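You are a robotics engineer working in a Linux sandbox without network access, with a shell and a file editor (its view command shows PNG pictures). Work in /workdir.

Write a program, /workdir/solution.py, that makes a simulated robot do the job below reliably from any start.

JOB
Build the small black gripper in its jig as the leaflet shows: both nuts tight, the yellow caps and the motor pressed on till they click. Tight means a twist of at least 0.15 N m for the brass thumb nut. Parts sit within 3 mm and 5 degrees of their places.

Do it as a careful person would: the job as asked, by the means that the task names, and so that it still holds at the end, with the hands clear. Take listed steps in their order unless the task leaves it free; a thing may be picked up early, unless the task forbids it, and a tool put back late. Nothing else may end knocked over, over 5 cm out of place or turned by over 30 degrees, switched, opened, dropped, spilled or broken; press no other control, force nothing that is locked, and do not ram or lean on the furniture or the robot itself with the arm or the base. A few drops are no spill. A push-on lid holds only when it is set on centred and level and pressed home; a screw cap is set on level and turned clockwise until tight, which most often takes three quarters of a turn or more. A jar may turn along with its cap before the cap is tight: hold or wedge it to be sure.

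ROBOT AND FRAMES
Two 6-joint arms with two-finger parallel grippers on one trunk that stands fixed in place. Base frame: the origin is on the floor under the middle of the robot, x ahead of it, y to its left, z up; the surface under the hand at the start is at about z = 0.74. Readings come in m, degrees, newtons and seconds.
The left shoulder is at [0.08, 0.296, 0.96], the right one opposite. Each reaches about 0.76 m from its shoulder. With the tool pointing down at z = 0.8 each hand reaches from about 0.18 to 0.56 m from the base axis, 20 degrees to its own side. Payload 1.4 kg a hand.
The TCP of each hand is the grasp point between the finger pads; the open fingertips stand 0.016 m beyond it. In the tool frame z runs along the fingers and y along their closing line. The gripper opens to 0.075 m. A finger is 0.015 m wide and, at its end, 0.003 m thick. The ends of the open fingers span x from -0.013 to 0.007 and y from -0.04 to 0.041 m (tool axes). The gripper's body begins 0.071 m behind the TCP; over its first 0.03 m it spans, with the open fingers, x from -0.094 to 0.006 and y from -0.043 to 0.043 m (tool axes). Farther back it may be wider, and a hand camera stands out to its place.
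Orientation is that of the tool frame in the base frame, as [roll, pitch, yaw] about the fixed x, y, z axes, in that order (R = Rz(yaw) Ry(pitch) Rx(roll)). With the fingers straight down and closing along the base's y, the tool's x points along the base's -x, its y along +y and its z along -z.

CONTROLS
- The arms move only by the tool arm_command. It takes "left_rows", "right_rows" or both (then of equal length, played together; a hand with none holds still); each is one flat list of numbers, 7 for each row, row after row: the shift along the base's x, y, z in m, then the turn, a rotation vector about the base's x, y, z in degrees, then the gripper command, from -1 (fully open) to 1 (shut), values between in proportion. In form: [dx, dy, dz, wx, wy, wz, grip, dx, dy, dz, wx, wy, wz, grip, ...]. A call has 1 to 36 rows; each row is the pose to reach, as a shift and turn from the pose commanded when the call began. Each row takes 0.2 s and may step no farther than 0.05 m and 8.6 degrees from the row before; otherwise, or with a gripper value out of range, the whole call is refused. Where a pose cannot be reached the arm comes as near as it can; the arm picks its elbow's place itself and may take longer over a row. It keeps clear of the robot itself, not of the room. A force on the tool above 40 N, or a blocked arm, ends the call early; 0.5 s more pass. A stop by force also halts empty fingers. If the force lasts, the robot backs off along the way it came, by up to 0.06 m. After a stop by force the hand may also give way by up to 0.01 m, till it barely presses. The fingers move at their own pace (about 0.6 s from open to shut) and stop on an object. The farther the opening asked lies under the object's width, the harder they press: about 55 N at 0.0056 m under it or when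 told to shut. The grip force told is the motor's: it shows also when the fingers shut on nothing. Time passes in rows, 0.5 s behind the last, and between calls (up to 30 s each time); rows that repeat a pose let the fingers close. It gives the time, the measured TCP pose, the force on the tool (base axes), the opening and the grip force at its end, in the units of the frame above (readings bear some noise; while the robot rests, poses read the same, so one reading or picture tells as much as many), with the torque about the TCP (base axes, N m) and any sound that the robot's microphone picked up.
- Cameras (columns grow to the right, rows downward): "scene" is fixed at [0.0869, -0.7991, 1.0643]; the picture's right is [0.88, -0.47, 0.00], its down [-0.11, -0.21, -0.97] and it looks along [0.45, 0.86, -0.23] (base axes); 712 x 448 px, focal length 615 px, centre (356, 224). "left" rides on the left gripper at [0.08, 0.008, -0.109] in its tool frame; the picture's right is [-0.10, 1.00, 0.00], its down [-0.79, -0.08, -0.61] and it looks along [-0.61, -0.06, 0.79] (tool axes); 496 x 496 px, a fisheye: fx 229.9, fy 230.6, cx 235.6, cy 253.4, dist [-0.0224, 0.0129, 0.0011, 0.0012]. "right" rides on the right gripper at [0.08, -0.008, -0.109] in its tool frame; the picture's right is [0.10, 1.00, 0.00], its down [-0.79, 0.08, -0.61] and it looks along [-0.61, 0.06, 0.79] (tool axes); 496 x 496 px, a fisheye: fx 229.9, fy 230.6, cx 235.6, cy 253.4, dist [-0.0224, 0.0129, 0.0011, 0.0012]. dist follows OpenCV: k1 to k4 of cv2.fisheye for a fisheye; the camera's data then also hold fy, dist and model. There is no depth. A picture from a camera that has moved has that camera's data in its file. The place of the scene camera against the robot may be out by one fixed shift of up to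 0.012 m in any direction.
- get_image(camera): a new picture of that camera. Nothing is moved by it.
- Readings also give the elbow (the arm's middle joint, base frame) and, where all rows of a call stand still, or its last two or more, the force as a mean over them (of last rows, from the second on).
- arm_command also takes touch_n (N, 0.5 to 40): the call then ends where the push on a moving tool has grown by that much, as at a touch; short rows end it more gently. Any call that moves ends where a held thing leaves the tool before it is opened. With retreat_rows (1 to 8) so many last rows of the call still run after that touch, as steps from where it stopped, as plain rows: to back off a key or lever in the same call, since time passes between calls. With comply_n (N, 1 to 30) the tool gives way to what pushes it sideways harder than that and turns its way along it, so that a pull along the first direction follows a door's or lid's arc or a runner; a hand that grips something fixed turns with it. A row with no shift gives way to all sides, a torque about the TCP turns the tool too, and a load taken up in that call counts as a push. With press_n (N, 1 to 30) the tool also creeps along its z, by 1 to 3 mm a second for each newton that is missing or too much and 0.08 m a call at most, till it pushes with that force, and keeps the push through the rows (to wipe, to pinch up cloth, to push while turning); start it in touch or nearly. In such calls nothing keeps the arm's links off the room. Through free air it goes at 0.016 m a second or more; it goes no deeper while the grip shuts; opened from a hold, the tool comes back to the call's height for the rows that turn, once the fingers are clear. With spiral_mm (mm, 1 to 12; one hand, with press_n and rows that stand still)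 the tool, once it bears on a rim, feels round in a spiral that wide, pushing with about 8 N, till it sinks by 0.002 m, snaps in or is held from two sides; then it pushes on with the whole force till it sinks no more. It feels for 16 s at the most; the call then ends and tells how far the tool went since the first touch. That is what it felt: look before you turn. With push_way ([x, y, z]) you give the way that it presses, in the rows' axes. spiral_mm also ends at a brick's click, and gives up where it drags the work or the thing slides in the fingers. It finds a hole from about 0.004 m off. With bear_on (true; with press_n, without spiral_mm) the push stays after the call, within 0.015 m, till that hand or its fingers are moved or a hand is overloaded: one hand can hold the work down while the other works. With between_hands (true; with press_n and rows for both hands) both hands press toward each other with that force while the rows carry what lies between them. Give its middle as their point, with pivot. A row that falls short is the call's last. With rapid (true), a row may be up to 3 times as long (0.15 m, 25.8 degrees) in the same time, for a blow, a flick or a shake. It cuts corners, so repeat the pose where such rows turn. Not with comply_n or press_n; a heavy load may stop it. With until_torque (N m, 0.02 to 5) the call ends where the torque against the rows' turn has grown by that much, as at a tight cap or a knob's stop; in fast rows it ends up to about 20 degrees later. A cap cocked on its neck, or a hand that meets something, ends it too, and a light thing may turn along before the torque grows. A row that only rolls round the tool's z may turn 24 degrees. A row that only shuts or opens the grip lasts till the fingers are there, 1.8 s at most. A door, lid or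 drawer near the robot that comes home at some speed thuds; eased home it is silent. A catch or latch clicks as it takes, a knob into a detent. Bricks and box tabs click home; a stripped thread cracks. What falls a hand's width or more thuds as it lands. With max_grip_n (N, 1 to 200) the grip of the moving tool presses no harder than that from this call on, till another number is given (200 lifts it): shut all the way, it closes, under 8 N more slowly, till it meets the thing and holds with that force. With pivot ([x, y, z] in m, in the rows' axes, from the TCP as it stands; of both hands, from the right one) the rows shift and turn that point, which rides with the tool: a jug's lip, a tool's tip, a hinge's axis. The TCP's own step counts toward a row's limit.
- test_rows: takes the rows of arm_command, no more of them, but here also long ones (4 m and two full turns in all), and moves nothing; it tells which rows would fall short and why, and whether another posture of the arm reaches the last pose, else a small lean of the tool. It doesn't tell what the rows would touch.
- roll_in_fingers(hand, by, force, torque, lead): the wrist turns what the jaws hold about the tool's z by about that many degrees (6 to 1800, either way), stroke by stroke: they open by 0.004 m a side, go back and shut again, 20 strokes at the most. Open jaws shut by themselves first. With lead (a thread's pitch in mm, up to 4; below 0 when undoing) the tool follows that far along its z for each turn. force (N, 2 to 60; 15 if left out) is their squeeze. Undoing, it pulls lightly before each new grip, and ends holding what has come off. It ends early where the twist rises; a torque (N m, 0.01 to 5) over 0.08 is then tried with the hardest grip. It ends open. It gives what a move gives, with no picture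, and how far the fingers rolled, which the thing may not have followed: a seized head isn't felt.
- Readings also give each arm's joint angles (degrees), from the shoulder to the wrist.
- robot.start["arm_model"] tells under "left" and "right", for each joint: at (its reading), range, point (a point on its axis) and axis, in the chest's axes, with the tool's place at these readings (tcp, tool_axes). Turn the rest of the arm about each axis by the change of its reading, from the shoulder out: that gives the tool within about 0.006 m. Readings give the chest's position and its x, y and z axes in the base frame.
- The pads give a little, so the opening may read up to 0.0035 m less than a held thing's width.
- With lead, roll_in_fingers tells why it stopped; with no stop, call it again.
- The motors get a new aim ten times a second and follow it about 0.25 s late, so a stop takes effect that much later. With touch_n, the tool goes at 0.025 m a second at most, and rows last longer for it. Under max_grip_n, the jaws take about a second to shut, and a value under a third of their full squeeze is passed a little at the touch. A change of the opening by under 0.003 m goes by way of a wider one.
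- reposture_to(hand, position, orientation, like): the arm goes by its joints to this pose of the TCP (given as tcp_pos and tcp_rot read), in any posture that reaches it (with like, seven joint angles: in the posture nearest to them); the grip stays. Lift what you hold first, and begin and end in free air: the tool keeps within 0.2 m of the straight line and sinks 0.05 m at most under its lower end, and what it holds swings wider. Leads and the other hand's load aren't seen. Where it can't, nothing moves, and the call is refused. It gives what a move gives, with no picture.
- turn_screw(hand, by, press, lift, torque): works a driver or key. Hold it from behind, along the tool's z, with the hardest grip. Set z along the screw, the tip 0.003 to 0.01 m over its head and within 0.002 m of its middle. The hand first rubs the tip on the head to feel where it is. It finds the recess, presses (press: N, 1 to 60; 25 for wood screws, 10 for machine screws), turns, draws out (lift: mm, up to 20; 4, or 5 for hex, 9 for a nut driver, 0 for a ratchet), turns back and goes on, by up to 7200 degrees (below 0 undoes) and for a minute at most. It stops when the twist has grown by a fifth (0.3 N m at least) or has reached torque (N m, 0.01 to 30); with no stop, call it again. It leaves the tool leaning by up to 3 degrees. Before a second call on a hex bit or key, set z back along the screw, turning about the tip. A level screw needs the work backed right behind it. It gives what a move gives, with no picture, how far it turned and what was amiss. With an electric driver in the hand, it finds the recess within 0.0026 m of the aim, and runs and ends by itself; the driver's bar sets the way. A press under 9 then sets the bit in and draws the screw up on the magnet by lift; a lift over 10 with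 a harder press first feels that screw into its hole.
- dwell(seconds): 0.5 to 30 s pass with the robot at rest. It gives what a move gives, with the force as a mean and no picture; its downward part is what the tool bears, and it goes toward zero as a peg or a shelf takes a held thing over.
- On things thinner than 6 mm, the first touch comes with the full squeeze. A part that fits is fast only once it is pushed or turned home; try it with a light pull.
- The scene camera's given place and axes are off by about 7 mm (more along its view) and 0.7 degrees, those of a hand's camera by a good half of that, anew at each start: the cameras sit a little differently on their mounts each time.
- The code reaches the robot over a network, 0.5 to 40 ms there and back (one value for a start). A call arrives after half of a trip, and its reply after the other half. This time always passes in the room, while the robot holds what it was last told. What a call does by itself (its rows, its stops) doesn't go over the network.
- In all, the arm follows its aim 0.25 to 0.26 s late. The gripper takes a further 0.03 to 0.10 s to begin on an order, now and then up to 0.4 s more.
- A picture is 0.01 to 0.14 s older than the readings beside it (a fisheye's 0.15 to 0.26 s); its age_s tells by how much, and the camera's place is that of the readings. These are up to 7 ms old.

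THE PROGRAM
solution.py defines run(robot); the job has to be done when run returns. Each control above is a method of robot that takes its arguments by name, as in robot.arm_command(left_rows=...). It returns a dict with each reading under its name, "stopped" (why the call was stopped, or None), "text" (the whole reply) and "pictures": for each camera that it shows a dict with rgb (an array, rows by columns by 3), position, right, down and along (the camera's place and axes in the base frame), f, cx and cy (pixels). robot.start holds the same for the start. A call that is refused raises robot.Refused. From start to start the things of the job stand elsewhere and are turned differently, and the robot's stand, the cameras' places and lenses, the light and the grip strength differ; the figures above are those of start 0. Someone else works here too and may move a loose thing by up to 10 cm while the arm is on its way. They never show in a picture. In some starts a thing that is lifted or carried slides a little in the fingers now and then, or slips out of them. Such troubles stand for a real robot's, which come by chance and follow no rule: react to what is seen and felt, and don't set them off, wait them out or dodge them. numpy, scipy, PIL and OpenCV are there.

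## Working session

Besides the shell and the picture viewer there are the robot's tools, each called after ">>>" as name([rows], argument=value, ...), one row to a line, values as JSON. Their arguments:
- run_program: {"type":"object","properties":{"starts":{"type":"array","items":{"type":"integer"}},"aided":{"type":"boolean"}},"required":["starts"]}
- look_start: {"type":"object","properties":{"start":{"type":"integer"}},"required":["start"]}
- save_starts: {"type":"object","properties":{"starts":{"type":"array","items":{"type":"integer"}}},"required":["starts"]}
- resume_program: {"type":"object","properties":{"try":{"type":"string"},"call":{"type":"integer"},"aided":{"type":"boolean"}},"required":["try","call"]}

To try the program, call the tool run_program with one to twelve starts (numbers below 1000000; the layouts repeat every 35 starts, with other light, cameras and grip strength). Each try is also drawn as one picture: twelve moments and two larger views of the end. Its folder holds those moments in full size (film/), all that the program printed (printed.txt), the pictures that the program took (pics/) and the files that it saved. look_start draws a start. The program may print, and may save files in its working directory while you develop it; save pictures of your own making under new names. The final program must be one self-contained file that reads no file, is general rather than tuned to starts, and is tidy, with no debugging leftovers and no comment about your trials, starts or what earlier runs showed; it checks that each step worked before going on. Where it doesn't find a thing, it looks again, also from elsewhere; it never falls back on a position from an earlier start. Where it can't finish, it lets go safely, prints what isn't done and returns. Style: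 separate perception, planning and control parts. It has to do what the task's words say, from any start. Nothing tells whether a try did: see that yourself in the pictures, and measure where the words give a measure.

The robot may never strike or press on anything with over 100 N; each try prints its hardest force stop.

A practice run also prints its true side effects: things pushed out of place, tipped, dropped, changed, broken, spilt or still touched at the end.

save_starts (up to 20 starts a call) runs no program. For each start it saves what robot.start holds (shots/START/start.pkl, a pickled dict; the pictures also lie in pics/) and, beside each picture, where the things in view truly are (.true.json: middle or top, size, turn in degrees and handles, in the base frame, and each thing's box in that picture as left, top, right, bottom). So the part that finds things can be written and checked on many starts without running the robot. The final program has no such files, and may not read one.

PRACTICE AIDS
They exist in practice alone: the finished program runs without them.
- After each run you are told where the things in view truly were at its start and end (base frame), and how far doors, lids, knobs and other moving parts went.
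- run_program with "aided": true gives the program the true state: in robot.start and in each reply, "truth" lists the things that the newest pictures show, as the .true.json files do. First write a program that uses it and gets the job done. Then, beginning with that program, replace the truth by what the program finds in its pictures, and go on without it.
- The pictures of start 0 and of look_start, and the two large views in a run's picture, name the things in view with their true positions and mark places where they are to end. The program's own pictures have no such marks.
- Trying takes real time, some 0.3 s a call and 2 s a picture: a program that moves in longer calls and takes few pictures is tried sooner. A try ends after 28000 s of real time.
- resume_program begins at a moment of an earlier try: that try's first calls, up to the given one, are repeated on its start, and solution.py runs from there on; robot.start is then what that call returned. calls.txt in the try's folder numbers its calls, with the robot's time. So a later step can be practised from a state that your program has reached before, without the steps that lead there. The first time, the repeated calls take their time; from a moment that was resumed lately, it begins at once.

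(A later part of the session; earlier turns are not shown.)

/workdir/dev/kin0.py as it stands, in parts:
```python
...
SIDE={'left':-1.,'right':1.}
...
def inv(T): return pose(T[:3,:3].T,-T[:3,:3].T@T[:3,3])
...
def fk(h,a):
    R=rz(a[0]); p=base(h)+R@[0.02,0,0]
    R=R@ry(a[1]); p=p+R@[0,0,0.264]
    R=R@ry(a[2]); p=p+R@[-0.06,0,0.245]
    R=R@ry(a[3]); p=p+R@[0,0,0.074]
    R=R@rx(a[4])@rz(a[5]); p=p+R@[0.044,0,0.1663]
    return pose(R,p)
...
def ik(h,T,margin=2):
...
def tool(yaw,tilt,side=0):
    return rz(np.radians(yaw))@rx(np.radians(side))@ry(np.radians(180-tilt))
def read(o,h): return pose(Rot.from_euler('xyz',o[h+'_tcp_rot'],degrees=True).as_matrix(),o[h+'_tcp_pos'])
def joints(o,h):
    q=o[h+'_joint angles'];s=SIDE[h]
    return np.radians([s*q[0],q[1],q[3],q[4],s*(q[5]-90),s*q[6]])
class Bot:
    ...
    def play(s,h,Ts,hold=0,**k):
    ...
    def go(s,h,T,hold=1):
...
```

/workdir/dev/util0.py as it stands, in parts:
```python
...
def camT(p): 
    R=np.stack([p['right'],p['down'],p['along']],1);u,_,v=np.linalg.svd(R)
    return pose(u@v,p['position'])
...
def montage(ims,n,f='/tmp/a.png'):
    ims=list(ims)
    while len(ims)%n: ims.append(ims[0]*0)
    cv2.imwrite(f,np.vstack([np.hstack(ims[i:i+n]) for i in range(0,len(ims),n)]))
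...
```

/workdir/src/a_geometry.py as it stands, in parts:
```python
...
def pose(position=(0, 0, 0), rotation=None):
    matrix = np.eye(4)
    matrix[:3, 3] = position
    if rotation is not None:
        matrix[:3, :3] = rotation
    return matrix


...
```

View /tmp/a.png

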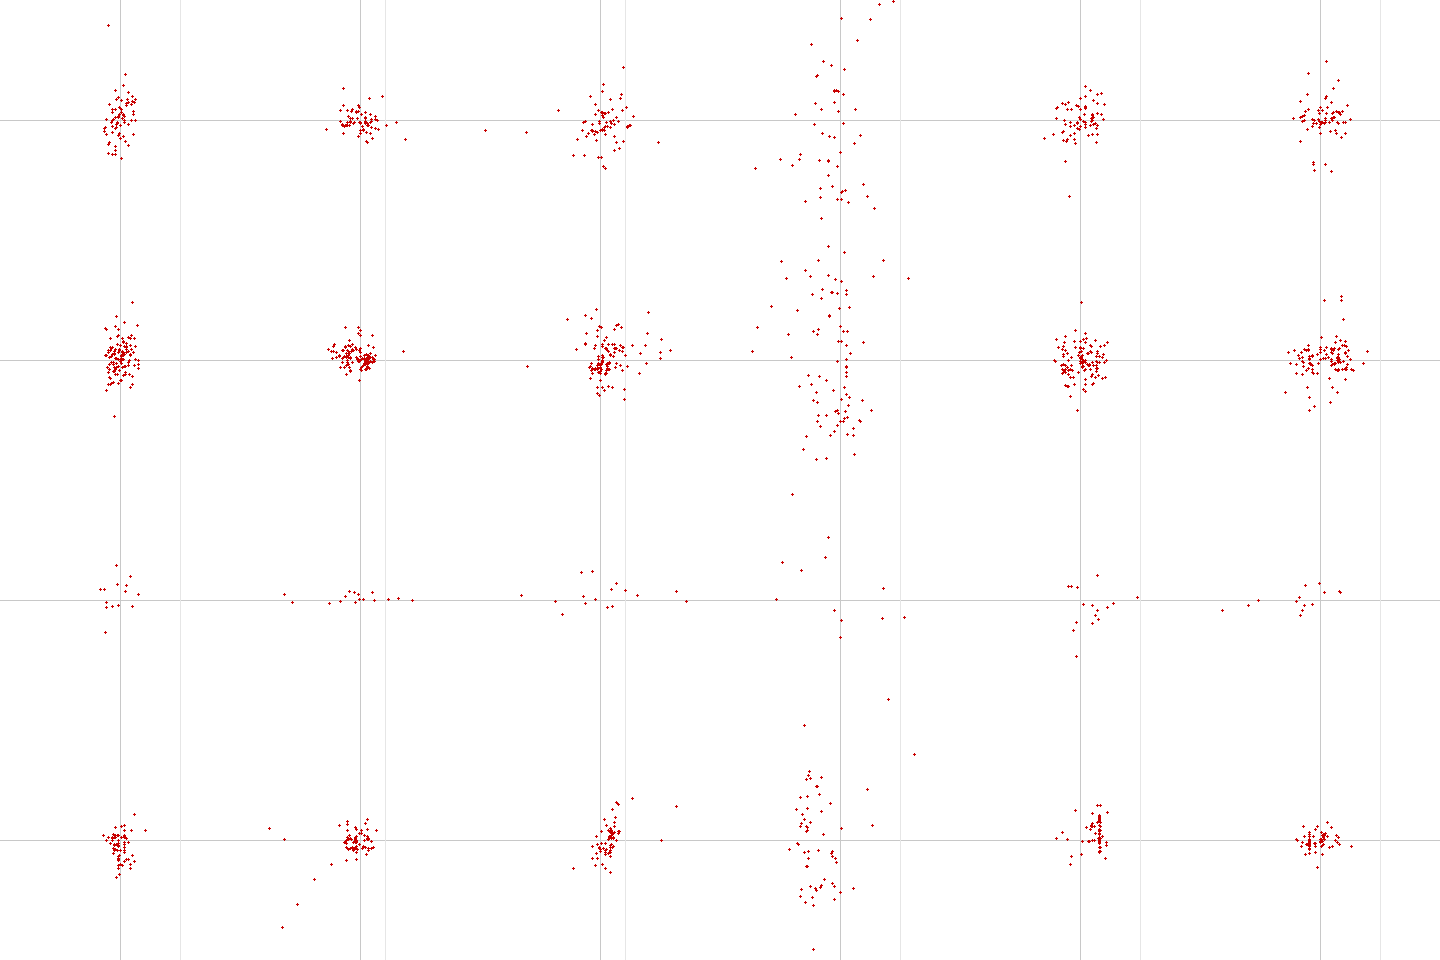

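```bash
cd /workdir && cp dev/kin0.py solution.py && cat >> solution.py <<'E'
def run(robot):
    np.set_printoptions(precision=2,suppress=True,linewidth=200)
    import os,sys
    print(os.getcwd(),os.path.exists('/workdir/src/a_geometry.py'),os.cpu_count(),sys.version,time.time())
    b=Bot(robot); rng=np.random.default_rng(0);R=[]
    home={h:pose(tool(0,10),[0.33,-0.33*SIDE[h],0.92]) for h in SIDE}
    for h in SIDE: b.go(h,home[h])
    T0={h:pose(tool(0,28),[0.62,-0.36*SIDE[h],0.86]) for h in SIDE}
    for h in SIDE: b.go(h,T0[h])
    def both(tag,As):
        k={}
        for h in SIDE:
            c=b.cmd[h];rows=[]
            for a in As:
                T=fk(h,a);rows+=list(T[:3,3]-c[:3,3])+list(Rot.from_matrix(T[:3,:3]@c[:3,:3].T).as_rotvec(degrees=True))+[-1]
            k[h+'_rows']=[float(x) for x in rows];b.cmd[h]=T
        o=robot.arm_command(**k)
        R.append((tag,np.array(As),{h:(ik(h,read(o,h)),joints(o,h),o[h+'_wrist_force']) for h in SIDE},o['time_s']))
    def at(d):
        T=T0['left'].copy();T[:3,3]=[0.62,0.3,0.86]+np.array(d)*1e-3;return ik('left',T)
    both('in',[(at((0,0,0))),]*0+[at((0,30,0))*0+at((0,0,0))]*0+[at((0,0,0))]) if False else None
    for h in SIDE: b.go(h,fk(h,at((0,0,0))))
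    a0=at((0,0,0))
    for i in range(4): both('still',[a0])
    for i in range(6): both('down',[at((0,0,z)) for z in (20,20,10,4,0,0)])
    for i in range(6): both('slow',[at((0,0,z)) for z in (20,20,14,10,8,6,4,2,1,0,0)])
    A=np.radians([.3,.8,.6,.6,.4,.6])
    for name,seq in (('d1',(2,-1.7,1.4,-1.1,.8,-.5,.25,0)),('d2',(4,-3.5,3,-2.5,2,-1.5,1,-.5,0)),('d3',(1.5,1.5,-1.2,-1.2,.9,.9,-.7,-.7,.5,.5,-.3,-.3,0))):
        for i in range(6): both(name,[at(rng.normal(0,8,3))]*2+[a0+s*A for s in seq])
    for j in range(3):
        for s in list(range(1,9))+list(range(7,-1,-1)):
            a=a0.copy();a[j]+=np.radians([.1,.2,.2][j])*s;a[j+3]+=np.radians(.2)*s;both('j%d'%j,[a])
    pickle.dump(R,open('pos.pkl','wb'));print(time.time())
E
```

```text
(no output)
```

>>> run_program(starts=[0,9,3,4])

```text
start 0: the program crashed; ended at 40 s after 23 calls; force stops 0; side effects: none; picture: runs/005_start0/film.png
truly, at the start (base frame, m): gripper body middle [0.536, 0.123, 0.758], turned 13.0 degrees; brass gear link middle [0.484, 0.366, 0.752], turned -152.0 degrees; idler link middle [0.516, 0.219, 0.752], turned 177.0 degrees; left gripper finger middle [0.291, 0.037, 0.753], turned 92.0 degrees; finger pad middle [0.569, 0.315, 0.748], turned 148.0 degrees; steel gear link middle [0.56, -0.334, 0.752], turned 36.0 degrees; idler link middle [0.427, -0.251, 0.752], turned 6.0 degrees; right gripper finger middle [0.429, -0.172, 0.753], turned -69.0 degrees; finger pad middle [0.529, -0.176, 0.748], turned 38.0 degrees; drive pinion middle [0.348, 0.14, 0.751], turned 93.0 degrees; gear sensor middle [0.355, 0.1, 0.744], turned 176.0 degrees; gripper cover middle [0.298, -0.115, 0.743], turned 46.0 degrees; pin cap middle [0.365, 0.329,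 0.746], turned 79.0 degrees; pin cap middle [0.53, 0.29, 0.746], turned -152.0 degrees; brass thumb nut middle [0.439, -0.344, 0.748], turned 112.0 degrees; pin cap middle [0.584, -0.16, 0.746], turned -115.0 degrees
truly, at the end (base frame, m): gripper body middle [0.536, 0.123, 0.758], turned 13.0 degrees; brass gear link middle [0.484, 0.366, 0.752], turned -152.0 degrees; idler link middle [0.516, 0.219, 0.752], turned 177.0 degrees; left gripper finger middle [0.291, 0.037, 0.753], turned 92.0 degrees; finger pad middle [0.569, 0.315, 0.748], turned 148.0 degrees; steel gear link middle [0.56, -0.334, 0.752], turned 36.0 degrees; idler link middle [0.427, -0.251, 0.752], turned 6.0 degrees; right gripper finger middle [0.429, -0.172, 0.753], turned -69.0 degrees; finger pad middle [0.529, -0.176, 0.748], turned 38.0 degrees; drive pinion middle [0.348, 0.14, 0.751], turned 93.0 degrees; gear sensor middle [0.355, 0.1, 0.744], turned 176.0 degrees; gripper cover middle [0.298, -0.115, 0.743], turned 46.0 degrees; pin cap middle [0.365, 0.329, 0.746], turned 79.0 degrees; pin cap middle [0.53, 0.29, 0.746], turned -152.0 degrees; brass thumb nut middle [0.439, -0.344, 0.748], turned 112.0 degrees; pin cap middle [0.584, -0.16, 0.746], turned -115.0 degrees
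/workdir/runs/005_start0 True 2 3.13.15 (main, Aug  5 2026, 12:25:43) [GCC 15.3.0] 1797975495.9939487
Traceback (most recent call last):
  File "solution.py", line 102, in run
    for i in range(6): both(name,[at(rng.normal(0,8,3))]*2+[a0+s*A for s in seq])
                       ~~~~^^^^^^^^^^^^^^^^^^^^^^^^^^^^^^^^^^^^^^^^^^^^^^^^^^^^^^
  File "solution.py", line 90, in both
    o=robot.arm_command(**k)
Refused: row 4 steps farther than a row can; nothing moved

start 9: the program crashed; ended at 40 s after 23 calls; force stops 0; side effects: none; picture: runs/005_start9/film.png
truly, at the start (base frame, m): gripper body middle [0.481, 0.32, 0.757], turned 179.0 degrees; brass gear link middle [0.367, 0.104, 0.752], turned -39.0 degrees; idler link middle [0.592, 0.03, 0.752], turned 71.0 degrees; left gripper finger middle [0.614, 0.155, 0.753], turned -178.0 degrees; finger pad middle [0.479, 0.043, 0.748], turned 152.0 degrees; steel gear link middle [0.531, -0.399, 0.752], turned 105.0 degrees; idler link middle [0.564, -0.567, 0.752], turned 7.0 degrees; right gripper finger middle [0.405, -0.291, 0.753], turned 28.0 degrees; finger pad middle [0.473, -0.509, 0.748], turned 23.0 degrees; drive pinion middle [0.34, -0.02, 0.751], turned -23.0 degrees; gear sensor middle [0.434, -0.026, 0.744], turned -151.0 degrees; gripper cover middle [0.608, -0.291, 0.743], turned -21.0 degrees; pin cap middle [0.363, -0.063, 0.746], turned 179.0 degrees; pin cap middle [0.363, 0.184, 0.746], turned -148.0 degrees; brass thumb nut middle [0.391, -0.138, 0.748], turned -131.0 degrees; pin cap middle [0.356, -0.451, 0.746], turned 51.0 degrees
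truly, at the end (base frame, m): gripper body middle [0.481, 0.32, 0.757], turned 179.0 degrees; brass gear link middle [0.367, 0.104, 0.752], turned -39.0 degrees; idler link middle [0.592, 0.03, 0.752], turned 71.0 degrees; left gripper finger middle [0.614, 0.155, 0.753], turned -178.0 degrees; finger pad middle [0.479, 0.043, 0.748], turned 152.0 degrees; steel gear link middle [0.531, -0.399, 0.752], turned 105.0 degrees; idler link middle [0.564, -0.567, 0.752], turned 7.0 degrees; right gripper finger middle [0.405, -0.291, 0.753], turned 28.0 degrees; finger pad middle [0.473, -0.509, 0.748], turned 23.0 degrees; drive pinion middle [0.34, -0.02, 0.751], turned -23.0 degrees; gear sensor middle [0.434, -0.026, 0.744], turned -151.0 degrees; gripper cover middle [0.608, -0.291, 0.743], turned -21.0 degrees; pin cap middle [0.363, -0.063, 0.746], turned 179.0 degrees; pin cap middle [0.363, 0.184, 0.746], turned -148.0 degrees; brass thumb nut middle [0.391, -0.138, 0.748], turned -131.0 degrees; pin cap middle [0.356, -0.451, 0.746], turned 51.0 degrees
/workdir/runs/005_start9 True 2 3.13.15 (main, Aug  5 2026, 12:25:43) [GCC 15.3.0] 1797975496.0921905
Traceback (most recent call last):
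  File "solution.py", line 102, in run
    for i in range(6): both(name,[at(rng.normal(0,8,3))]*2+[a0+s*A for s in seq])
                       ~~~~^^^^^^^^^^^^^^^^^^^^^^^^^^^^^^^^^^^^^^^^^^^^^^^^^^^^^^
  File "solution.py", line 90, in both
    o=robot.arm_command(**k)
Refused: row 4 steps farther than a row can; nothing moved

start 3: the program crashed; ended at 40 s after 23 calls; force stops 0; side effects: none; picture: runs/005_start3/film.png
truly, at the start (base frame, m): gripper body middle [0.614, 0.124, 0.757], turned -163.0 degrees; brass gear link middle [0.508, 0.383, 0.752], turned 45.0 degrees; idler link middle [0.594, 0.356, 0.752], turned -50.0 degrees; left gripper finger middle [0.366, 0.259, 0.753], turned 171.0 degrees; finger pad middle [0.349, 0.36, 0.748], turned 33.0 degrees; steel gear link middle [0.477, -0.353, 0.752], turned -150.0 degrees; idler link middle [0.262, -0.323, 0.752], turned -36.0 degrees; right gripper finger middle [0.528, -0.255, 0.753], turned 38.0 degrees; finger pad middle [0.616, -0.182, 0.748], turned 154.0 degrees; drive pinion middle [0.475, 0.134, 0.751], turned -9.0 degrees; gear sensor middle [0.36, -0.062, 0.744], turned -123.0 degrees; gripper cover middle [0.336, -0.164, 0.743], turned 133.0 degrees; pin cap middle [0.222, 0.182, 0.746], turned -176.0 degrees; pin cap middle [0.397, 0.329, 0.746], turned 179.0 degrees; brass thumb nut middle [0.605, -0.37, 0.748], turned 98.0 degrees; pin cap middle [0.368, 0.023, 0.746], turned 5.0 degrees
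truly, at the end (base frame, m): gripper body middle [0.614, 0.124, 0.757], turned -163.0 degrees; brass gear link middle [0.508, 0.383, 0.752], turned 45.0 degrees; idler link middle [0.594, 0.356, 0.752], turned -50.0 degrees; left gripper finger middle [0.366, 0.259, 0.753], turned 171.0 degrees; finger pad middle [0.349, 0.36, 0.748], turned 33.0 degrees; steel gear link middle [0.477, -0.353, 0.752], turned -150.0 degrees; idler link middle [0.262, -0.323, 0.752], turned -36.0 degrees; right gripper finger middle [0.528, -0.255, 0.753], turned 38.0 degrees; finger pad middle [0.616, -0.182, 0.748], turned 154.0 degrees; drive pinion middle [0.475, 0.134, 0.751], turned -9.0 degrees; gear sensor middle [0.36, -0.062, 0.744], turned -123.0 degrees; gripper cover middle [0.336, -0.164, 0.743], turned 133.0 degrees; pin cap middle [0.222, 0.182, 0.746], turned -176.0 degrees; pin cap middle [0.397, 0.329, 0.746], turned 179.0 degrees; brass thumb nut middle [0.605, -0.37, 0.748], turned 98.0 degrees; pin cap middle [0.368, 0.023, 0.746], turned 5.0 degrees
/workdir/runs/005_start3 True 2 3.13.15 (main, Aug  5 2026, 12:25:43) [GCC 15.3.0] 1797975495.9917357
Traceback (most recent call last):
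  File "solution.py", line 102, in run
    for i in range(6): both(name,[at(rng.normal(0,8,3))]*2+[a0+s*A for s in seq])
                       ~~~~^^^^^^^^^^^^^^^^^^^^^^^^^^^^^^^^^^^^^^^^^^^^^^^^^^^^^^
  File "solution.py", line 90, in both
    o=robot.arm_command(**k)
Refused: row 4 steps farther than a row can; nothing moved

start 4: the program crashed; ended at 41 s after 23 calls; force stops 0; side effects: none; picture: runs/005_start4/film.png
truly, at the start (base frame, m): gripper body middle [0.433, 0.225, 0.757], turned -151.0 degrees; brass gear link middle [0.622, 0.446, 0.752], turned 180.0 degrees; idler link middle [0.585, 0.355, 0.752], turned -45.0 degrees; left gripper finger middle [0.47, 0.423, 0.753], turned 33.0 degrees; finger pad middle [0.583, 0.284, 0.748], turned -112.0 degrees; steel gear link middle [0.521, -0.234, 0.752], turned 158.0 degrees; idler link middle [0.637, -0.276, 0.752], turned 123.0 degrees; right gripper finger middle [0.313, -0.205, 0.753], turned 160.0 degrees; finger pad middle [0.508, -0.09, 0.748], turned -11.0 degrees; drive pinion middle [0.388, 0.366, 0.751], turned 76.0 degrees; gear sensor middle [0.331, 0.462, 0.744], turned 70.0 degrees; gripper cover middle [0.285, -0.067, 0.743], turned -57.0 degrees; pin cap middle [0.286, 0.28, 0.746], turned 142.0 degrees; pin cap middle [0.566, 0.231, 0.746], turned 105.0 degrees; brass thumb nut middle [0.327, 0.11, 0.748], turned -136.0 degrees; pin cap middle [0.449, -0.054, 0.746], turned -109.0 degrees
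truly, at the end (base frame, m): gripper body middle [0.433, 0.225, 0.757], turned -151.0 degrees; brass gear link middle [0.622, 0.446, 0.752], turned 180.0 degrees; idler link middle [0.585, 0.355, 0.752], turned -45.0 degrees; left gripper finger middle [0.47, 0.423, 0.753], turned 33.0 degrees; finger pad middle [0.583, 0.284, 0.748], turned -112.0 degrees; steel gear link middle [0.521, -0.234, 0.752], turned 158.0 degrees; idler link middle [0.637, -0.276, 0.752], turned 123.0 degrees; right gripper finger middle [0.313, -0.205, 0.753], turned 160.0 degrees; finger pad middle [0.508, -0.09, 0.748], turned -11.0 degrees; drive pinion middle [0.388, 0.366, 0.751], turned 76.0 degrees; gear sensor middle [0.331, 0.462, 0.744], turned 70.0 degrees; gripper cover middle [0.285, -0.067, 0.743], turned -57.0 degrees; pin cap middle [0.286, 0.28, 0.746], turned 142.0 degrees; brass thumb nut middle [0.327, 0.11, 0.748], turned -136.0 degrees; pin cap middle [0.449, -0.054, 0.746], turned -109.0 degrees; pin cap middle [0.537, -0.156, 0.746], turned -154.0 degrees
/workdir/runs/005_start4 True 2 3.13.15 (main, Aug  5 2026, 12:25:43) [GCC 15.3.0] 1797975496.8219397
Traceback (most recent call last):
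  File "solution.py", line 102, in run
    for i in range(6): both(name,[at(rng.normal(0,8,3))]*2+[a0+s*A for s in seq])
                       ~~~~^^^^^^^^^^^^^^^^^^^^^^^^^^^^^^^^^^^^^^^^^^^^^^^^^^^^^^
  File "solution.py", line 90, in both
    o=robot.arm_command(**k)
Refused: row 4 steps farther than a row can; nothing moved
```

```bash
cd /workdir && sed -i 's/A=np.radians(\[.3,.8,.6,.6,.4,.6\])/A=np.radians([.25,.55,-.4,-.4,.3,.4])/' solution.py
```

```text
(no output)
```

>>> run_program(starts=[0,3])

```text
start 0: the program ran to its end; ended at 129 s after 88 calls; force stops 0; side effects: none; picture: runs/006_start0/film.png
truly, at the start (base frame, m): gripper body middle [0.536, 0.123, 0.758], turned 13.0 degrees; brass gear link middle [0.484, 0.366, 0.752], turned -152.0 degrees; idler link middle [0.516, 0.219, 0.752], turned 177.0 degrees; left gripper finger middle [0.291, 0.037, 0.753], turned 92.0 degrees; finger pad middle [0.569, 0.315, 0.748], turned 148.0 degrees; steel gear link middle [0.56, -0.334, 0.752], turned 36.0 degrees; idler link middle [0.427, -0.251, 0.752], turned 6.0 degrees; right gripper finger middle [0.429, -0.172, 0.753], turned -69.0 degrees; finger pad middle [0.529, -0.176, 0.748], turned 38.0 degrees; drive pinion middle [0.348, 0.14, 0.751], turned 93.0 degrees; gear sensor middle [0.355, 0.1, 0.744], turned 176.0 degrees; gripper cover middle [0.298, -0.115, 0.743], turned 46.0 degrees; pin cap middle [0.365, 0.329, 0.746], turned 79.0 degrees; pin cap middle [0.53, 0.29, 0.746], turned -152.0 degrees; brass thumb nut middle [0.439, -0.344, 0.748], turned 112.0 degrees; pin cap middle [0.584, -0.16, 0.746], turned -115.0 degrees
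truly, at the end (base frame, m): gripper body middle [0.536, 0.123, 0.758], turned 13.0 degrees; brass gear link middle [0.484, 0.366, 0.752], turned -152.0 degrees; idler link middle [0.516, 0.219, 0.752], turned 177.0 degrees; left gripper finger middle [0.291, 0.037, 0.753], turned 92.0 degrees; finger pad middle [0.569, 0.315, 0.748], turned 148.0 degrees; steel gear link middle [0.56, -0.334, 0.752], turned 36.0 degrees; idler link middle [0.427, -0.251, 0.752], turned 6.0 degrees; right gripper finger middle [0.429, -0.172, 0.753], turned -69.0 degrees; finger pad middle [0.529, -0.176, 0.748], turned 38.0 degrees; drive pinion middle [0.348, 0.14, 0.751], turned 93.0 degrees; gear sensor middle [0.355, 0.1, 0.744], turned 176.0 degrees; gripper cover middle [0.298, -0.115, 0.743], turned 46.0 degrees; pin cap middle [0.365, 0.329, 0.746], turned 79.0 degrees; pin cap middle [0.53, 0.29, 0.746], turned -152.0 degrees; brass thumb nut middle [0.439, -0.344, 0.748], turned 112.0 degrees; pin cap middle [0.584, -0.16, 0.746], turned -115.0 degrees
/workdir/runs/006_start0 True 2 3.13.15 (main, Aug  5 2026, 12:25:43) [GCC 15.3.0] 1797975637.026596
1797975730.8288832

start 3: the program ran to its end; ended at 129 s after 88 calls; force stops 0; side effects: none; picture: runs/006_start3/film.png
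truly, at the start (base frame, m): gripper body middle [0.614, 0.124, 0.757], turned -163.0 degrees; brass gear link middle [0.508, 0.383, 0.752], turned 45.0 degrees; idler link middle [0.594, 0.356, 0.752], turned -50.0 degrees; left gripper finger middle [0.366, 0.259, 0.753], turned 171.0 degrees; finger pad middle [0.349, 0.36, 0.748], turned 33.0 degrees; steel gear link middle [0.477, -0.353, 0.752], turned -150.0 degrees; idler link middle [0.262, -0.323, 0.752], turned -36.0 degrees; right gripper finger middle [0.528, -0.255, 0.753], turned 38.0 degrees; finger pad middle [0.616, -0.182, 0.748], turned 154.0 degrees; drive pinion middle [0.475, 0.134, 0.751], turned -9.0 degrees; gear sensor middle [0.36, -0.062, 0.744], turned -123.0 degrees; gripper cover middle [0.336, -0.164, 0.743], turned 133.0 degrees; pin cap middle [0.222, 0.182, 0.746], turned -176.0 degrees; pin cap middle [0.397, 0.329, 0.746], turned 179.0 degrees; brass thumb nut middle [0.605, -0.37, 0.748], turned 98.0 degrees; pin cap middle [0.368, 0.023, 0.746], turned 5.0 degrees
truly, at the end (base frame, m): gripper body middle [0.614, 0.124, 0.757], turned -163.0 degrees; brass gear link middle [0.508, 0.383, 0.752], turned 45.0 degrees; idler link middle [0.594, 0.356, 0.752], turned -50.0 degrees; left gripper finger middle [0.366, 0.259, 0.753], turned 171.0 degrees; finger pad middle [0.349, 0.36, 0.748], turned 33.0 degrees; steel gear link middle [0.477, -0.353, 0.752], turned -150.0 degrees; idler link middle [0.262, -0.323, 0.752], turned -36.0 degrees; right gripper finger middle [0.528, -0.255, 0.753], turned 38.0 degrees; finger pad middle [0.616, -0.182, 0.748], turned 154.0 degrees; drive pinion middle [0.475, 0.134, 0.751], turned -9.0 degrees; gear sensor middle [0.36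, -0.062, 0.744], turned -123.0 degrees; gripper cover middle [0.336, -0.164, 0.743], turned 133.0 degrees; pin cap middle [0.222, 0.182, 0.746], turned -176.0 degrees; pin cap middle [0.397, 0.329, 0.746], turned 179.0 degrees; brass thumb nut middle [0.605, -0.37, 0.748], turned 98.0 degrees; pin cap middle [0.368, 0.023, 0.746], turned 5.0 degrees
/workdir/runs/006_start3 True 2 3.13.15 (main, Aug  5 2026, 12:25:43) [GCC 15.3.0] 1797975636.5063565
1797975732.6337025
```

```bash
cd /workdir && cat > /tmp/k.py <<'E'
import sys;sys.path.insert(0,'/workdir/dev')
from util0 import *
import glob
np.set_printoptions(precision=2)
ims=[]
for f in sorted(glob.glob('/workdir/runs/006*/pos.pkl')):
    R=pickle.load(open(f,'rb'))
    for h in SIDE:
        print(f[-14:],h)
        for tag in ('still','down','slow','d1','d2','d3'):
            E=np.array([np.degrees(r[2][h][0]-r[1][-1]) for r in R if r[0]==tag]);P=np.array([(fk(h,r[2][h][0])-fk(h,r[1][-1]))[:3,3]*1000 for r in R if r[0]==tag])
            print('  %5s'%tag,E.mean(0),E.std(0),P.mean(0),P.std(0))
        for j in range(6):
            Q=np.degrees([(r[1][-1][j],r[2][h][0][j]) for r in R if r[0]=='j%d'%(j%3)]);Q-=Q[-1,0]
            im=np.full((220,220,3),255,np.uint8);cv2.line(im,(0,220),(220,0),(200,)*3);s=140 if j==0 else 70
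            cv2.polylines(im,[np.c_[50+Q[:,0]*s,170-Q[:,1]*s].astype(np.int32)],False,(0,0,200),1,cv2.LINE_AA);ims.append(im)
montage(ims,6)
E
python /tmp/k.py
```

```text
start0/pos.pkl left
  still [ 0.04  0.06  0.73 -0.09  0.36  0.3 ] [0. 0. 0. 0. 0. 0.] [-3.  -0.4 -4.6] [0. 0. 0.]
   down [ 0.06 -0.05 -0.41  0.36  0.34  0.26] [0.02 0.09 0.17 0.11 0.02 0.04] [ 0.43 -0.23  2.3 ] [0.43 0.23 0.97]
   slow [ 0.04 -0.04 -0.45  0.47  0.32  0.23] [0.04 0.05 0.24 0.16 0.01 0.03] [ 0.13 -0.37  2.3 ] [0.67 0.38 1.58]
     d1 [ 0.03  0.06  0.02 -0.01 -0.03  0.04] [0.02 0.26 0.5  0.33 0.06 0.07] [-0.15  0.43 -0.65] [0.52 0.27 0.43]
     d2 [ 0.11  0.23 -0.12  0.19  0.02 -0.02] [0.08 0.17 0.28 0.14 0.05 0.09] [-0.65  1.03 -1.73] [0.62 0.81 1.14]
     d3 [-0.03  0.07 -0.11  0.06  0.02 -0.06] [0.05 0.25 0.5  0.33 0.04 0.04] [ 0.12 -0.43 -0.08] [0.84 0.52 1.25]
start0/pos.pkl right
  still [-0.03  0.26  0.14  0.1  -0.35 -0.29] [0.   0.   0.01 0.01 0.   0.  ] [-1.5   0.5  -3.35] [0.   0.   0.05]
   down [-0.06 -0.24  0.16  0.   -0.37 -0.32] [0.03 0.14 0.21 0.14 0.01 0.02] [-0.28  0.25  1.37] [0.61 0.25 1.83]
   slow [-0.03 -0.13 -0.22  0.26 -0.4  -0.19] [0.02 0.1  0.11 0.06 0.01 0.02] [0.17 0.7  2.2 ] [0.31 0.16 1.1 ]
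     d1 [-0.08 -0.03  0.12 -0.08 -0.12 -0.07] [0.07 0.22 0.53 0.35 0.13 0.12] [-0.18 -0.47 -0.35] [0.69 0.53 1.09]
     d2 [ 0.06 -0.12  0.33 -0.08  0.    0.03] [0.09 0.27 0.58 0.4  0.12 0.12] [-0.95  0.57 -0.65] [0.7  0.62 0.74]
     d3 [-0.03  0.02  0.03  0.03 -0.04 -0.1 ] [0.03 0.16 0.43 0.28 0.09 0.04] [-0.32 -0.28 -0.38] [0.84 0.45 0.93]
start3/pos.pkl left
  still [-0.03  0.28 -0.26  0.38  0.38  0.15] [0.   0.   0.01 0.01 0.   0.  ] [-0.9  -1.3  -1.63] [0.   0.   0.04]
   down [ 0.01 -0.13 -0.05  0.24  0.34  0.08] [0.06 0.21 0.48 0.26 0.01 0.02] [-0.57 -0.83  1.18] [1.1  0.54 2.19]
   slow [-0.02  0.01 -0.1   0.34  0.26  0.04] [0.05 0.05 0.25 0.2  0.07 0.05] [-0.95 -0.87  0.02] [0.48 0.43 1.22]
     d1 [-0.05 -0.05  0.1  -0.09 -0.05  0.05] [0.1  0.21 0.38 0.25 0.09 0.06] [-0.02 -0.33 -0.02] [0.53 0.77 1.63]
     d2 [-0.07 -0.09  0.42 -0.24 -0.   -0.  ] [0.08 0.19 0.3  0.15 0.11 0.12] [-0.72 -0.7  -1.17] [0.72 0.77 0.95]
     d3 [-0.01 -0.12  0.29 -0.22  0.03  0.02] [0.04 0.27 0.46 0.29 0.08 0.1 ] [-0.18 -0.17 -0.25] [0.71 0.35 0.53]
start3/pos.pkl right
  still [-0.35  0.53  0.08  0.2  -0.44 -0.66] [0.   0.   0.01 0.01 0.   0.  ] [-2.1  -2.6  -5.65] [0.   0.   0.05]
   down [-0.12  0.26 -0.92  0.76 -0.26 -0.31] [0.06 0.2  0.49 0.28 0.04 0.08] [ 0.5 -0.6  1.8] [0.98 0.57 1.4 ]
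   slow [-0.04  0.13 -0.7   0.65 -0.19 -0.2 ] [0.06 0.05 0.36 0.2  0.05 0.04] [ 0.2  -0.    1.88] [0.8  0.5  1.73]
     d1 [-0.07  0.19 -0.24  0.25 -0.05 -0.03] [0.07 0.16 0.35 0.2  0.12 0.09] [-0.28 -0.55 -0.77] [0.78 0.5  0.69]
     d2 [ 0.02  0.08 -0.01  0.13  0.07  0.13] [0.09 0.24 0.34 0.2  0.13 0.08] [-0.63  0.07 -0.88] [0.6  0.58 1.85]
     d3 [-0.03 -0.01  0.15 -0.06 -0.06  0.01] [0.06 0.13 0.35 0.25 0.09 0.12] [-0.43 -0.07 -0.67] [0.53 0.46 0.91]
```

View /tmp/a.png

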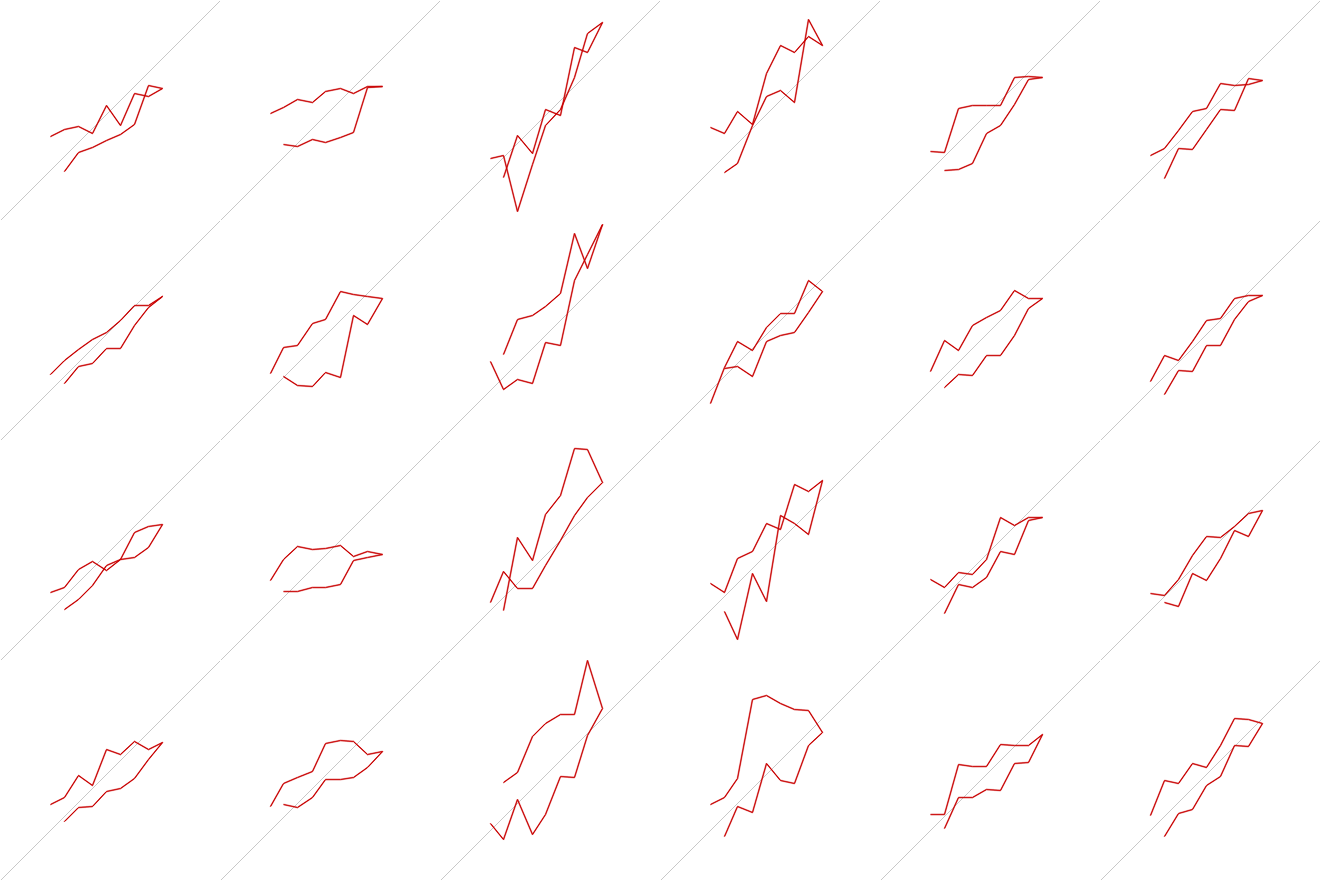

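```bash
cd /workdir && sed -i 's/r\[2\]\[h\]\[0\]/r[2][h][1]/g' /tmp/k.py && python /tmp/k.py | grep -v still; cat > /tmp/k2.py <<'E'
import sys;sys.path.insert(0,'/workdir/dev')
from util0 import *
np.set_printoptions(precision=3)
L=pickle.load(open('/workdir/runs/003_start9/log.pkl','rb'))['log']
print({k:v for k,v in L[50]['pic'].items() if k!='rgb'})
for h in SIDE:
    M=np.mean([inv(read(l['read'],h))@camT(l['pic']) for l in L if l['hand']==h],0);u,_,v=np.linalg.svd(M[:3,:3]);M[:3,:3]=u@v
    for n,f in (('cam',lambda l:camT(l['pic'])@inv(M)),('tcp',lambda l:read(l['read'],h))):
        print(h,n,np.degrees([ik(h,f(l),-5)-joints(l['read'],h) for l in L if l['hand']==h]).std(0),np.std([(f(l)-fk(h,joints(l['read'],h)))[:3,3]*1000 for l in L if l['hand']==h],0))
    print('  cam-tcp',np.std([(camT(l['pic'])@inv(M)-read(l['read'],h))[:3,3]*1000 for l in L if l['hand']==h],0),np.std([(camT(l['pic'])-read(l['read'],h)@M)[:3,3]*1000 for l in L if l['hand']==h],0),np.std([Rot.from_matrix((camT(l['pic'])@inv(M)@inv(read(l['read'],h)))[:3,:3]).as_rotvec(degrees=True) for l in L if l['hand']==h],0))
for l in L[:5]: print(l['pic']['position'],l['pic']['along'],l['read']['left_tcp_pos'],l['read']['left_tcp_rot'],l['read']['left_joint angles'])
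E
python /tmp/k2.py
```

```text
start0/pos.pkl left
   down [ 0.05 -0.06 -0.47  0.43  0.4   0.25] [0.05 0.05 0.21 0.12 0.   0.05] [ 0.44 -0.48  2.65] [0.53 0.48 1.14]
   slow [ 0.03 -0.01 -0.54  0.56  0.33  0.2 ] [0.05 0.06 0.26 0.13 0.05 0.  ] [ 0.1  -0.49  2.39] [0.79 0.32 1.48]
     d1 [ 0.02  0.04 -0.05  0.06  0.03  0.05] [0.04 0.31 0.57 0.39 0.07 0.08] [-0.09  0.1  -0.19] [0.6  0.33 0.6 ]
     d2 [ 0.1   0.19 -0.07  0.19  0.02 -0.02] [0.08 0.16 0.27 0.17 0.04 0.09] [-0.82  0.91 -1.68] [0.55 0.84 0.8 ]
     d3 [-0.03  0.06 -0.1   0.08  0.03 -0.05] [0.05 0.24 0.46 0.3  0.05 0.05] [ 0.04 -0.46 -0.08] [0.93 0.41 1.15]
start0/pos.pkl right
   down [-0.08 -0.29  0.16  0.01 -0.4  -0.3 ] [0.04 0.11 0.26 0.12 0.   0.  ] [-0.26  0.12  1.79] [0.72 0.36 1.91]
   slow [-0.02 -0.16 -0.22  0.28 -0.38 -0.2 ] [0.04 0.1  0.16 0.07 0.04 0.  ] [0.12 0.8  2.37] [0.43 0.36 1.1 ]
     d1 [-0.08 -0.02  0.06  0.03 -0.13 -0.08] [0.07 0.19 0.44 0.3  0.09 0.11] [-0.35 -0.49 -0.18] [0.61 0.56 0.97]
     d2 [ 0.03 -0.12  0.3  -0.04 -0.02  0.05] [0.07 0.25 0.52 0.35 0.12 0.11] [-0.94  0.41 -0.47] [0.68 0.55 0.76]
     d3 [-0.05 -0.01  0.05  0.03 -0.05 -0.1 ] [0.05 0.14 0.41 0.27 0.11 0.08] [-0.31 -0.42 -0.24] [0.86 0.55 1.09]
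start3/pos.pkl left
   down [ 0.   -0.11 -0.12  0.33  0.3   0.1 ] [0.06 0.24 0.53 0.31 0.   0.  ] [-0.62 -0.79  1.26] [0.98 0.56 1.93]
   slow [-0.02  0.04 -0.15  0.39  0.28  0.05] [0.04 0.1  0.18 0.13 0.04 0.05] [-1.   -0.95 -0.04] [0.34 0.28 1.1 ]
     d1 [-0.05 -0.04  0.06 -0.07 -0.05  0.05] [0.08 0.2  0.39 0.26 0.08 0.05] [ 0.08 -0.31  0.11] [0.56 0.76 1.67]
     d2 [-0.07 -0.11  0.38 -0.19 -0.02  0.02] [0.07 0.18 0.2  0.07 0.17 0.11] [-0.73 -0.59 -0.91] [0.6  0.77 1.15]
     d3 [-0.02 -0.09  0.28 -0.17  0.03 -0.  ] [0.04 0.25 0.41 0.27 0.11 0.14] [-0.38 -0.26 -0.52] [0.8  0.48 0.72]
start3/pos.pkl right
   down [-0.12  0.24 -0.92  0.76 -0.25 -0.27] [0.07 0.16 0.4  0.24 0.05 0.07] [ 0.54 -0.62  1.95] [0.89 0.61 1.35]
   slow [-0.03  0.11 -0.72  0.66 -0.15 -0.2 ] [0.05 0.04 0.41 0.22 0.05 0.  ] [ 0.3  -0.04  2.2 ] [0.92 0.37 2.03]
     d1 [-0.07  0.16 -0.19  0.24 -0.03 -0.03] [0.07 0.17 0.33 0.2  0.11 0.07] [-0.44 -0.58 -0.76] [0.76 0.69 0.81]
     d2 [ 0.    0.09 -0.07  0.19  0.05  0.12] [0.08 0.24 0.35 0.22 0.11 0.07] [-0.64 -0.06 -0.73] [0.59 0.57 1.82]
     d3 [-0.03 -0.04  0.15 -0.06 -0.08  0.02] [0.05 0.14 0.37 0.24 0.07 0.12] [-0.35 -0.07 -0.39] [0.64 0.42 0.87]
{'position': array([0.395, 0.023, 0.917]), 'right': array([0.896, 0.441, 0.049]), 'down': array([ 0.139, -0.383,  0.913]), 'along': array([ 0.421, -0.812, -0.405]), 'f': 229.9, 'cx': 235.6, 'cy': 253.4, 'fy': 230.6, 'dist': array([-0.022,  0.013,  0.001,  0.001]), 'model': 'fisheye', 'age_s': 0.209}
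left cam [0.044 0.215 0.438 0.228 0.033 0.05 ] [0.275 0.328 0.271]
left tcp [0.031 0.091 0.182 0.106 0.04  0.045] [0.242 0.258 0.269]
  cam-tcp [0.274 0.264 0.159] [0.28  0.256 0.176] [0.024 0.033 0.03 ]
right cam [0.056 0.2   0.375 0.204 0.036 0.059] [0.34  0.333 0.32 ]
right tcp [0.032 0.074 0.141 0.1   0.044 0.041] [0.235 0.249 0.298]
  cam-tcp [0.286 0.263 0.192] [0.316 0.265 0.182] [0.033 0.035 0.031]
[0.232 0.338 1.013] [ 0.735 -0.057 -0.675] [0.33, 0.3305, 0.9185] [179.8, 9.8, -180.0] [-6.0, 2.0, 0.0, 115.8, 52.4, 89.2, -5.9]
[0.232 0.338 1.012] [ 0.736 -0.059 -0.674] [0.3299, 0.3303, 0.9183] [180.0, 9.9, -179.9] [-6.1, 2.0, 0.0, 115.9, 52.4, 88.9, -6.0]
[0.232 0.338 1.013] [ 0.735 -0.059 -0.675] [0.3297, 0.33, 0.9185] [180.0, 9.8, 180.0] [-6.0, 2.0, 0.0, 115.8, 52.5, 89.0, -5.9]
[0.232 0.338 1.013] [ 0.735 -0.059 -0.676] [0.3296, 0.3297, 0.9187] [180.0, 9.8, 180.0] [-6.0, 2.0, 0.0, 115.8, 52.5, 89.0, -5.9]
[0.232 0.338 1.013] [ 0.735 -0.06  -0.676] [0.3296, 0.3297, 0.9187] [180.0, 9.8, 180.0] [-6.0, 2.0, 0.0, 115.8, 52.5, 89.0, -5.9]
```

```bash
cd /workdir && cp dev/kin0.py solution.py && cat >> solution.py <<'E'
def run(robot):
    np.set_printoptions(precision=2,suppress=True,linewidth=200)
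    b=Bot(robot)
    home={h:pose(tool(0,10),[0.33,-0.33*SIDE[h],0.92]) for h in SIDE}
    for h in SIDE: b.go(h,home[h])
    h='right';b.g[h]=1
    T0=pose(tool(0,25),[0.58,-0.3,0.86]);b.go(h,T0)
    at=lambda *d:pose(T0[:3,:3],T0[:3,3]+np.array(d)*1e-3)
    P=lambda o:(read(o,h)-T0)[:3,3]*1000
    for name,Ts,k in (('one',[at(0,0,0)],{}),('hold',[at(0,0,0)]*4,{}),('slow',[at(0,0,z) for z in np.linspace(3.5,0,8)],{}),('touch',[at(0,0,0)],dict(touch_n=30)),('rapid',[at(0,0,0)],dict(rapid=True)),('comply',[at(0,0,0)],dict(comply_n=25))):
        A=[];B=[]
        for i in range(8):
            A.append(P(b.play(h,[at(0,0,20),at(0,0,10),at(0,0,4)])));B.append(P(b.play(h,Ts,**k)))
        A=np.array(A);B=np.array(B);print(name,'before',A.mean(0),A.std(0),'after',B.mean(0),B.std(0),'diff',(B-A).std(0))
    print('tiny',np.array([P(b.play(h,[at(0,0,0.02*(i%2)+0.02)])) for i in range(12)]).T)
    print('small',np.array([P(b.play(h,[at(0,0,0.3*(i%2))])) for i in range(12)]).T)
    T0=pose(tool(10,28),[0.60,-0.25,0.765]);b.go(h,at(0,0,60));b.go(h,T0)
    def show(n,o): print(n,P(o),o[h+'_tcp_rot'],o[h+'_wrist_force'],o['time_s'],o['stopped'],[l for l in o['text'].split('\n') if not l.startswith(('left_','right_','chest','time'))])
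    show('start',b.last)
    for F in (5,15,25):
        o=robot.arm_command(right_rows=[0,0,0,0,0,0,1]*12,press_n=F,push_way=[0,0,-1]);show(F,o)
        o=robot.arm_command(right_rows=[0,0,0,0,0,0,1]*2);show('after',o)
        o=robot.arm_command(right_rows=[0,0,0.01,0,0,0,1]*2);show('up',o)
    b.cmd[h]=read(o,h);b.go(h,T0);o=b.play(h,[at(0,0,-8),at(0,0,-15)]);show('touch',o)
    a=ik(h,read(o,h));J=np.array([(fk(h,a+1e-6*e)-fk(h,a))[:3,3]/1e-6 for e in np.eye(6)])
    for F in (3,6,9,12,15,18,21,24,27,30,15,0):
        o=b.r.arm_command(right_rows=(lambda T,c:[float(x) for x in list(T[:3,3]-c[:3,3])+list(Rot.from_matrix(T[:3,:3]@c[:3,:3].T).as_rotvec(degrees=True))+[1]])(T:=fk(h,a+J@[0,0,-F]/[80,80,80,10,10,10]),b.cmd[h])*2,rapid=True);b.cmd[h]=T
        show((F,(T-T0)[:3,3]*1000),o)
        if o['stopped']: break
E
```

```text
(no output)
```

>>> run_program(starts=[0])

```text
start 0: the program ran to its end; ended at 150 s after 141 calls; force stops 0; side effects: none; picture: runs/007_start0/film.png
truly, at the start (base frame, m): gripper body middle [0.536, 0.123, 0.758], turned 13.0 degrees; brass gear link middle [0.484, 0.366, 0.752], turned -152.0 degrees; idler link middle [0.516, 0.219, 0.752], turned 177.0 degrees; left gripper finger middle [0.291, 0.037, 0.753], turned 92.0 degrees; finger pad middle [0.569, 0.315, 0.748], turned 148.0 degrees; steel gear link middle [0.56, -0.334, 0.752], turned 36.0 degrees; idler link middle [0.427, -0.251, 0.752], turned 6.0 degrees; right gripper finger middle [0.429, -0.172, 0.753], turned -69.0 degrees; finger pad middle [0.529, -0.176, 0.748], turned 38.0 degrees; drive pinion middle [0.348, 0.14, 0.751], turned 93.0 degrees; gear sensor middle [0.355, 0.1, 0.744], turned 176.0 degrees; gripper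 cover middle [0.298, -0.115, 0.743], turned 46.0 degrees; pin cap middle [0.365, 0.329, 0.746], turned 79.0 degrees; pin cap middle [0.53, 0.29, 0.746], turned -152.0 degrees; brass thumb nut middle [0.439, -0.344, 0.748], turned 112.0 degrees; pin cap middle [0.584, -0.16, 0.746], turned -115.0 degrees
truly, at the end (base frame, m): gripper body middle [0.536, 0.123, 0.758], turned 13.0 degrees; brass gear link middle [0.484, 0.366, 0.752], turned -152.0 degrees; idler link middle [0.516, 0.219, 0.752], turned 177.0 degrees; left gripper finger middle [0.291, 0.037, 0.753], turned 92.0 degrees; finger pad middle [0.569, 0.315, 0.748], turned 148.0 degrees; steel gear link middle [0.56, -0.334, 0.752], turned 36.0 degrees; idler link middle [0.427, -0.251, 0.752], turned 6.0 degrees; right gripper finger middle [0.429, -0.172, 0.753], turned -69.0 degrees; finger pad middle [0.529, -0.176, 0.748], turned 38.0 degrees; drive pinion middle [0.348, 0.14, 0.751], turned 93.0 degrees; gear sensor middle [0.355, 0.1, 0.744], turned 176.0 degrees; gripper cover middle [0.298, -0.115, 0.743], turned 46.0 degrees; pin cap middle [0.365, 0.329, 0.746], turned 79.0 degrees; pin cap middle [0.53, 0.29, 0.746], turned -152.0 degrees; brass thumb nut middle [0.439, -0.344, 0.748], turned 112.0 degrees; pin cap middle [0.584, -0.16, 0.746], turned -115.0 degrees
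llow a turn about the tool's z of: [120.0, -110.0]"]
after [-0.5 -1.9 -6.6] [-179.7, 28.1, -170.0] [-3.9, -0.9, 5.3] 132.8 None ["right joints allow a turn about the tool's z of: [120.0, -110.0]"]
up [-0.5 -1.9 -6. ] [-179.7, 28.1, -170.0] [-0.2, -0.7, 2.5] 133.7 None ["right joints allow a turn about the tool's z of: [120.0, -110.0]"]
15 [-0.5 -1.9 -8.1] [-179.8, 28.0, -170.0] [-9.0, -0.2, 14.6] 136.6 None ["right joints allow a turn about the tool's z of: [120.0, -110.0]"]
after [-0.5 -1.9 -8.1] [-179.8, 28.0, -170.0] [-10.4, -0.8, 14.4] 137.5 None ["right joints allow a turn about the tool's z of: [120.0, -110.0]"]
up [-0.3 -1.8 -7.4] [-179.8, 28.0, -170.0] [-7.6, -0.5, 10.4] 138.4 None ["right joints allow a turn about the tool's z of: [120.0, -110.0]"]
25 [ -0.4  -1.5 -10.1] [179.9, 27.3, -170.1] [-14.8, -1.6, 23.3] 141.3 None ["right joints allow a turn about the tool's z of: [120.0, -110.0]"]
after [ -0.4  -1.5 -10.1] [179.9, 27.3, -170.1] [-13.6, -2.0, 22.9] 142.2 None ["right joints allow a turn about the tool's z of: [120.0, -110.0]"]
up [-0.3 -2.  -9.3] [179.9, 27.4, -170.1] [-8.8, -0.2, 19.9] 143.2 None ["right joints allow a turn about the tool's z of: [120.0, -110.0]"]
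touch [-0.3 -1.1 -9.6] [179.9, 28.0, -170.1] [-16.2, -1.8, 22.9] 145.0 None ["right joints allow a turn about the tool's z of: [120.0, -110.0]"]
(3, array([-13.52,  -2.37, -24.44])) [ -0.8  -1.5 -10. ] [179.9, 27.7, -170.2] [-11.1, -1.9, 23.2] 145.9 None ["right joints allow a turn about the tool's z of: [120.0, -110.0]"]
(6, array([-27.21,  -3.69, -38.56])) [ -1.4  -1.4 -10.9] [179.5, 27.5, -170.3] [-10.5, -1.6, 26.4] 146.8 None ["right joints allow a turn about the tool's z of: [120.0, -110.0]"]
(9, array([-41.33,  -5.03, -51.94])) [ -1.8  -1.4 -11.7] [179.2, 27.2, -170.4] [-13.6, -2.2, 29.6] 147.7 None ["right joints allow a turn about the tool's z of: [120.0, -110.0]"]
(12, array([-55.84,  -6.41, -64.57])) [ -3.3  -1.6 -15.3] [179.0, 26.8, -170.5] [-9.4, -1.7, 31.2] 148.6 None ["right joints allow a turn about the tool's z of: [120.0, -110.0]"]
(15, array([-70.69,  -7.83, -76.43])) [-1.  -1.8 -6.3] [178.9, 27.3, -170.5] [1.3, -0.1, 2.1] 149.7 stopped in row 2 (right hand): the arm was blocked (hand on something outside); the commanded pose is now the measured one ["right joints allow a turn about the tool's z of: [120.0, -110.0]", 'stops so far: 1', 'stopped in row 2 (right hand): the arm was blocked (hand on something outside); the commanded pose is now the measured one']
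```

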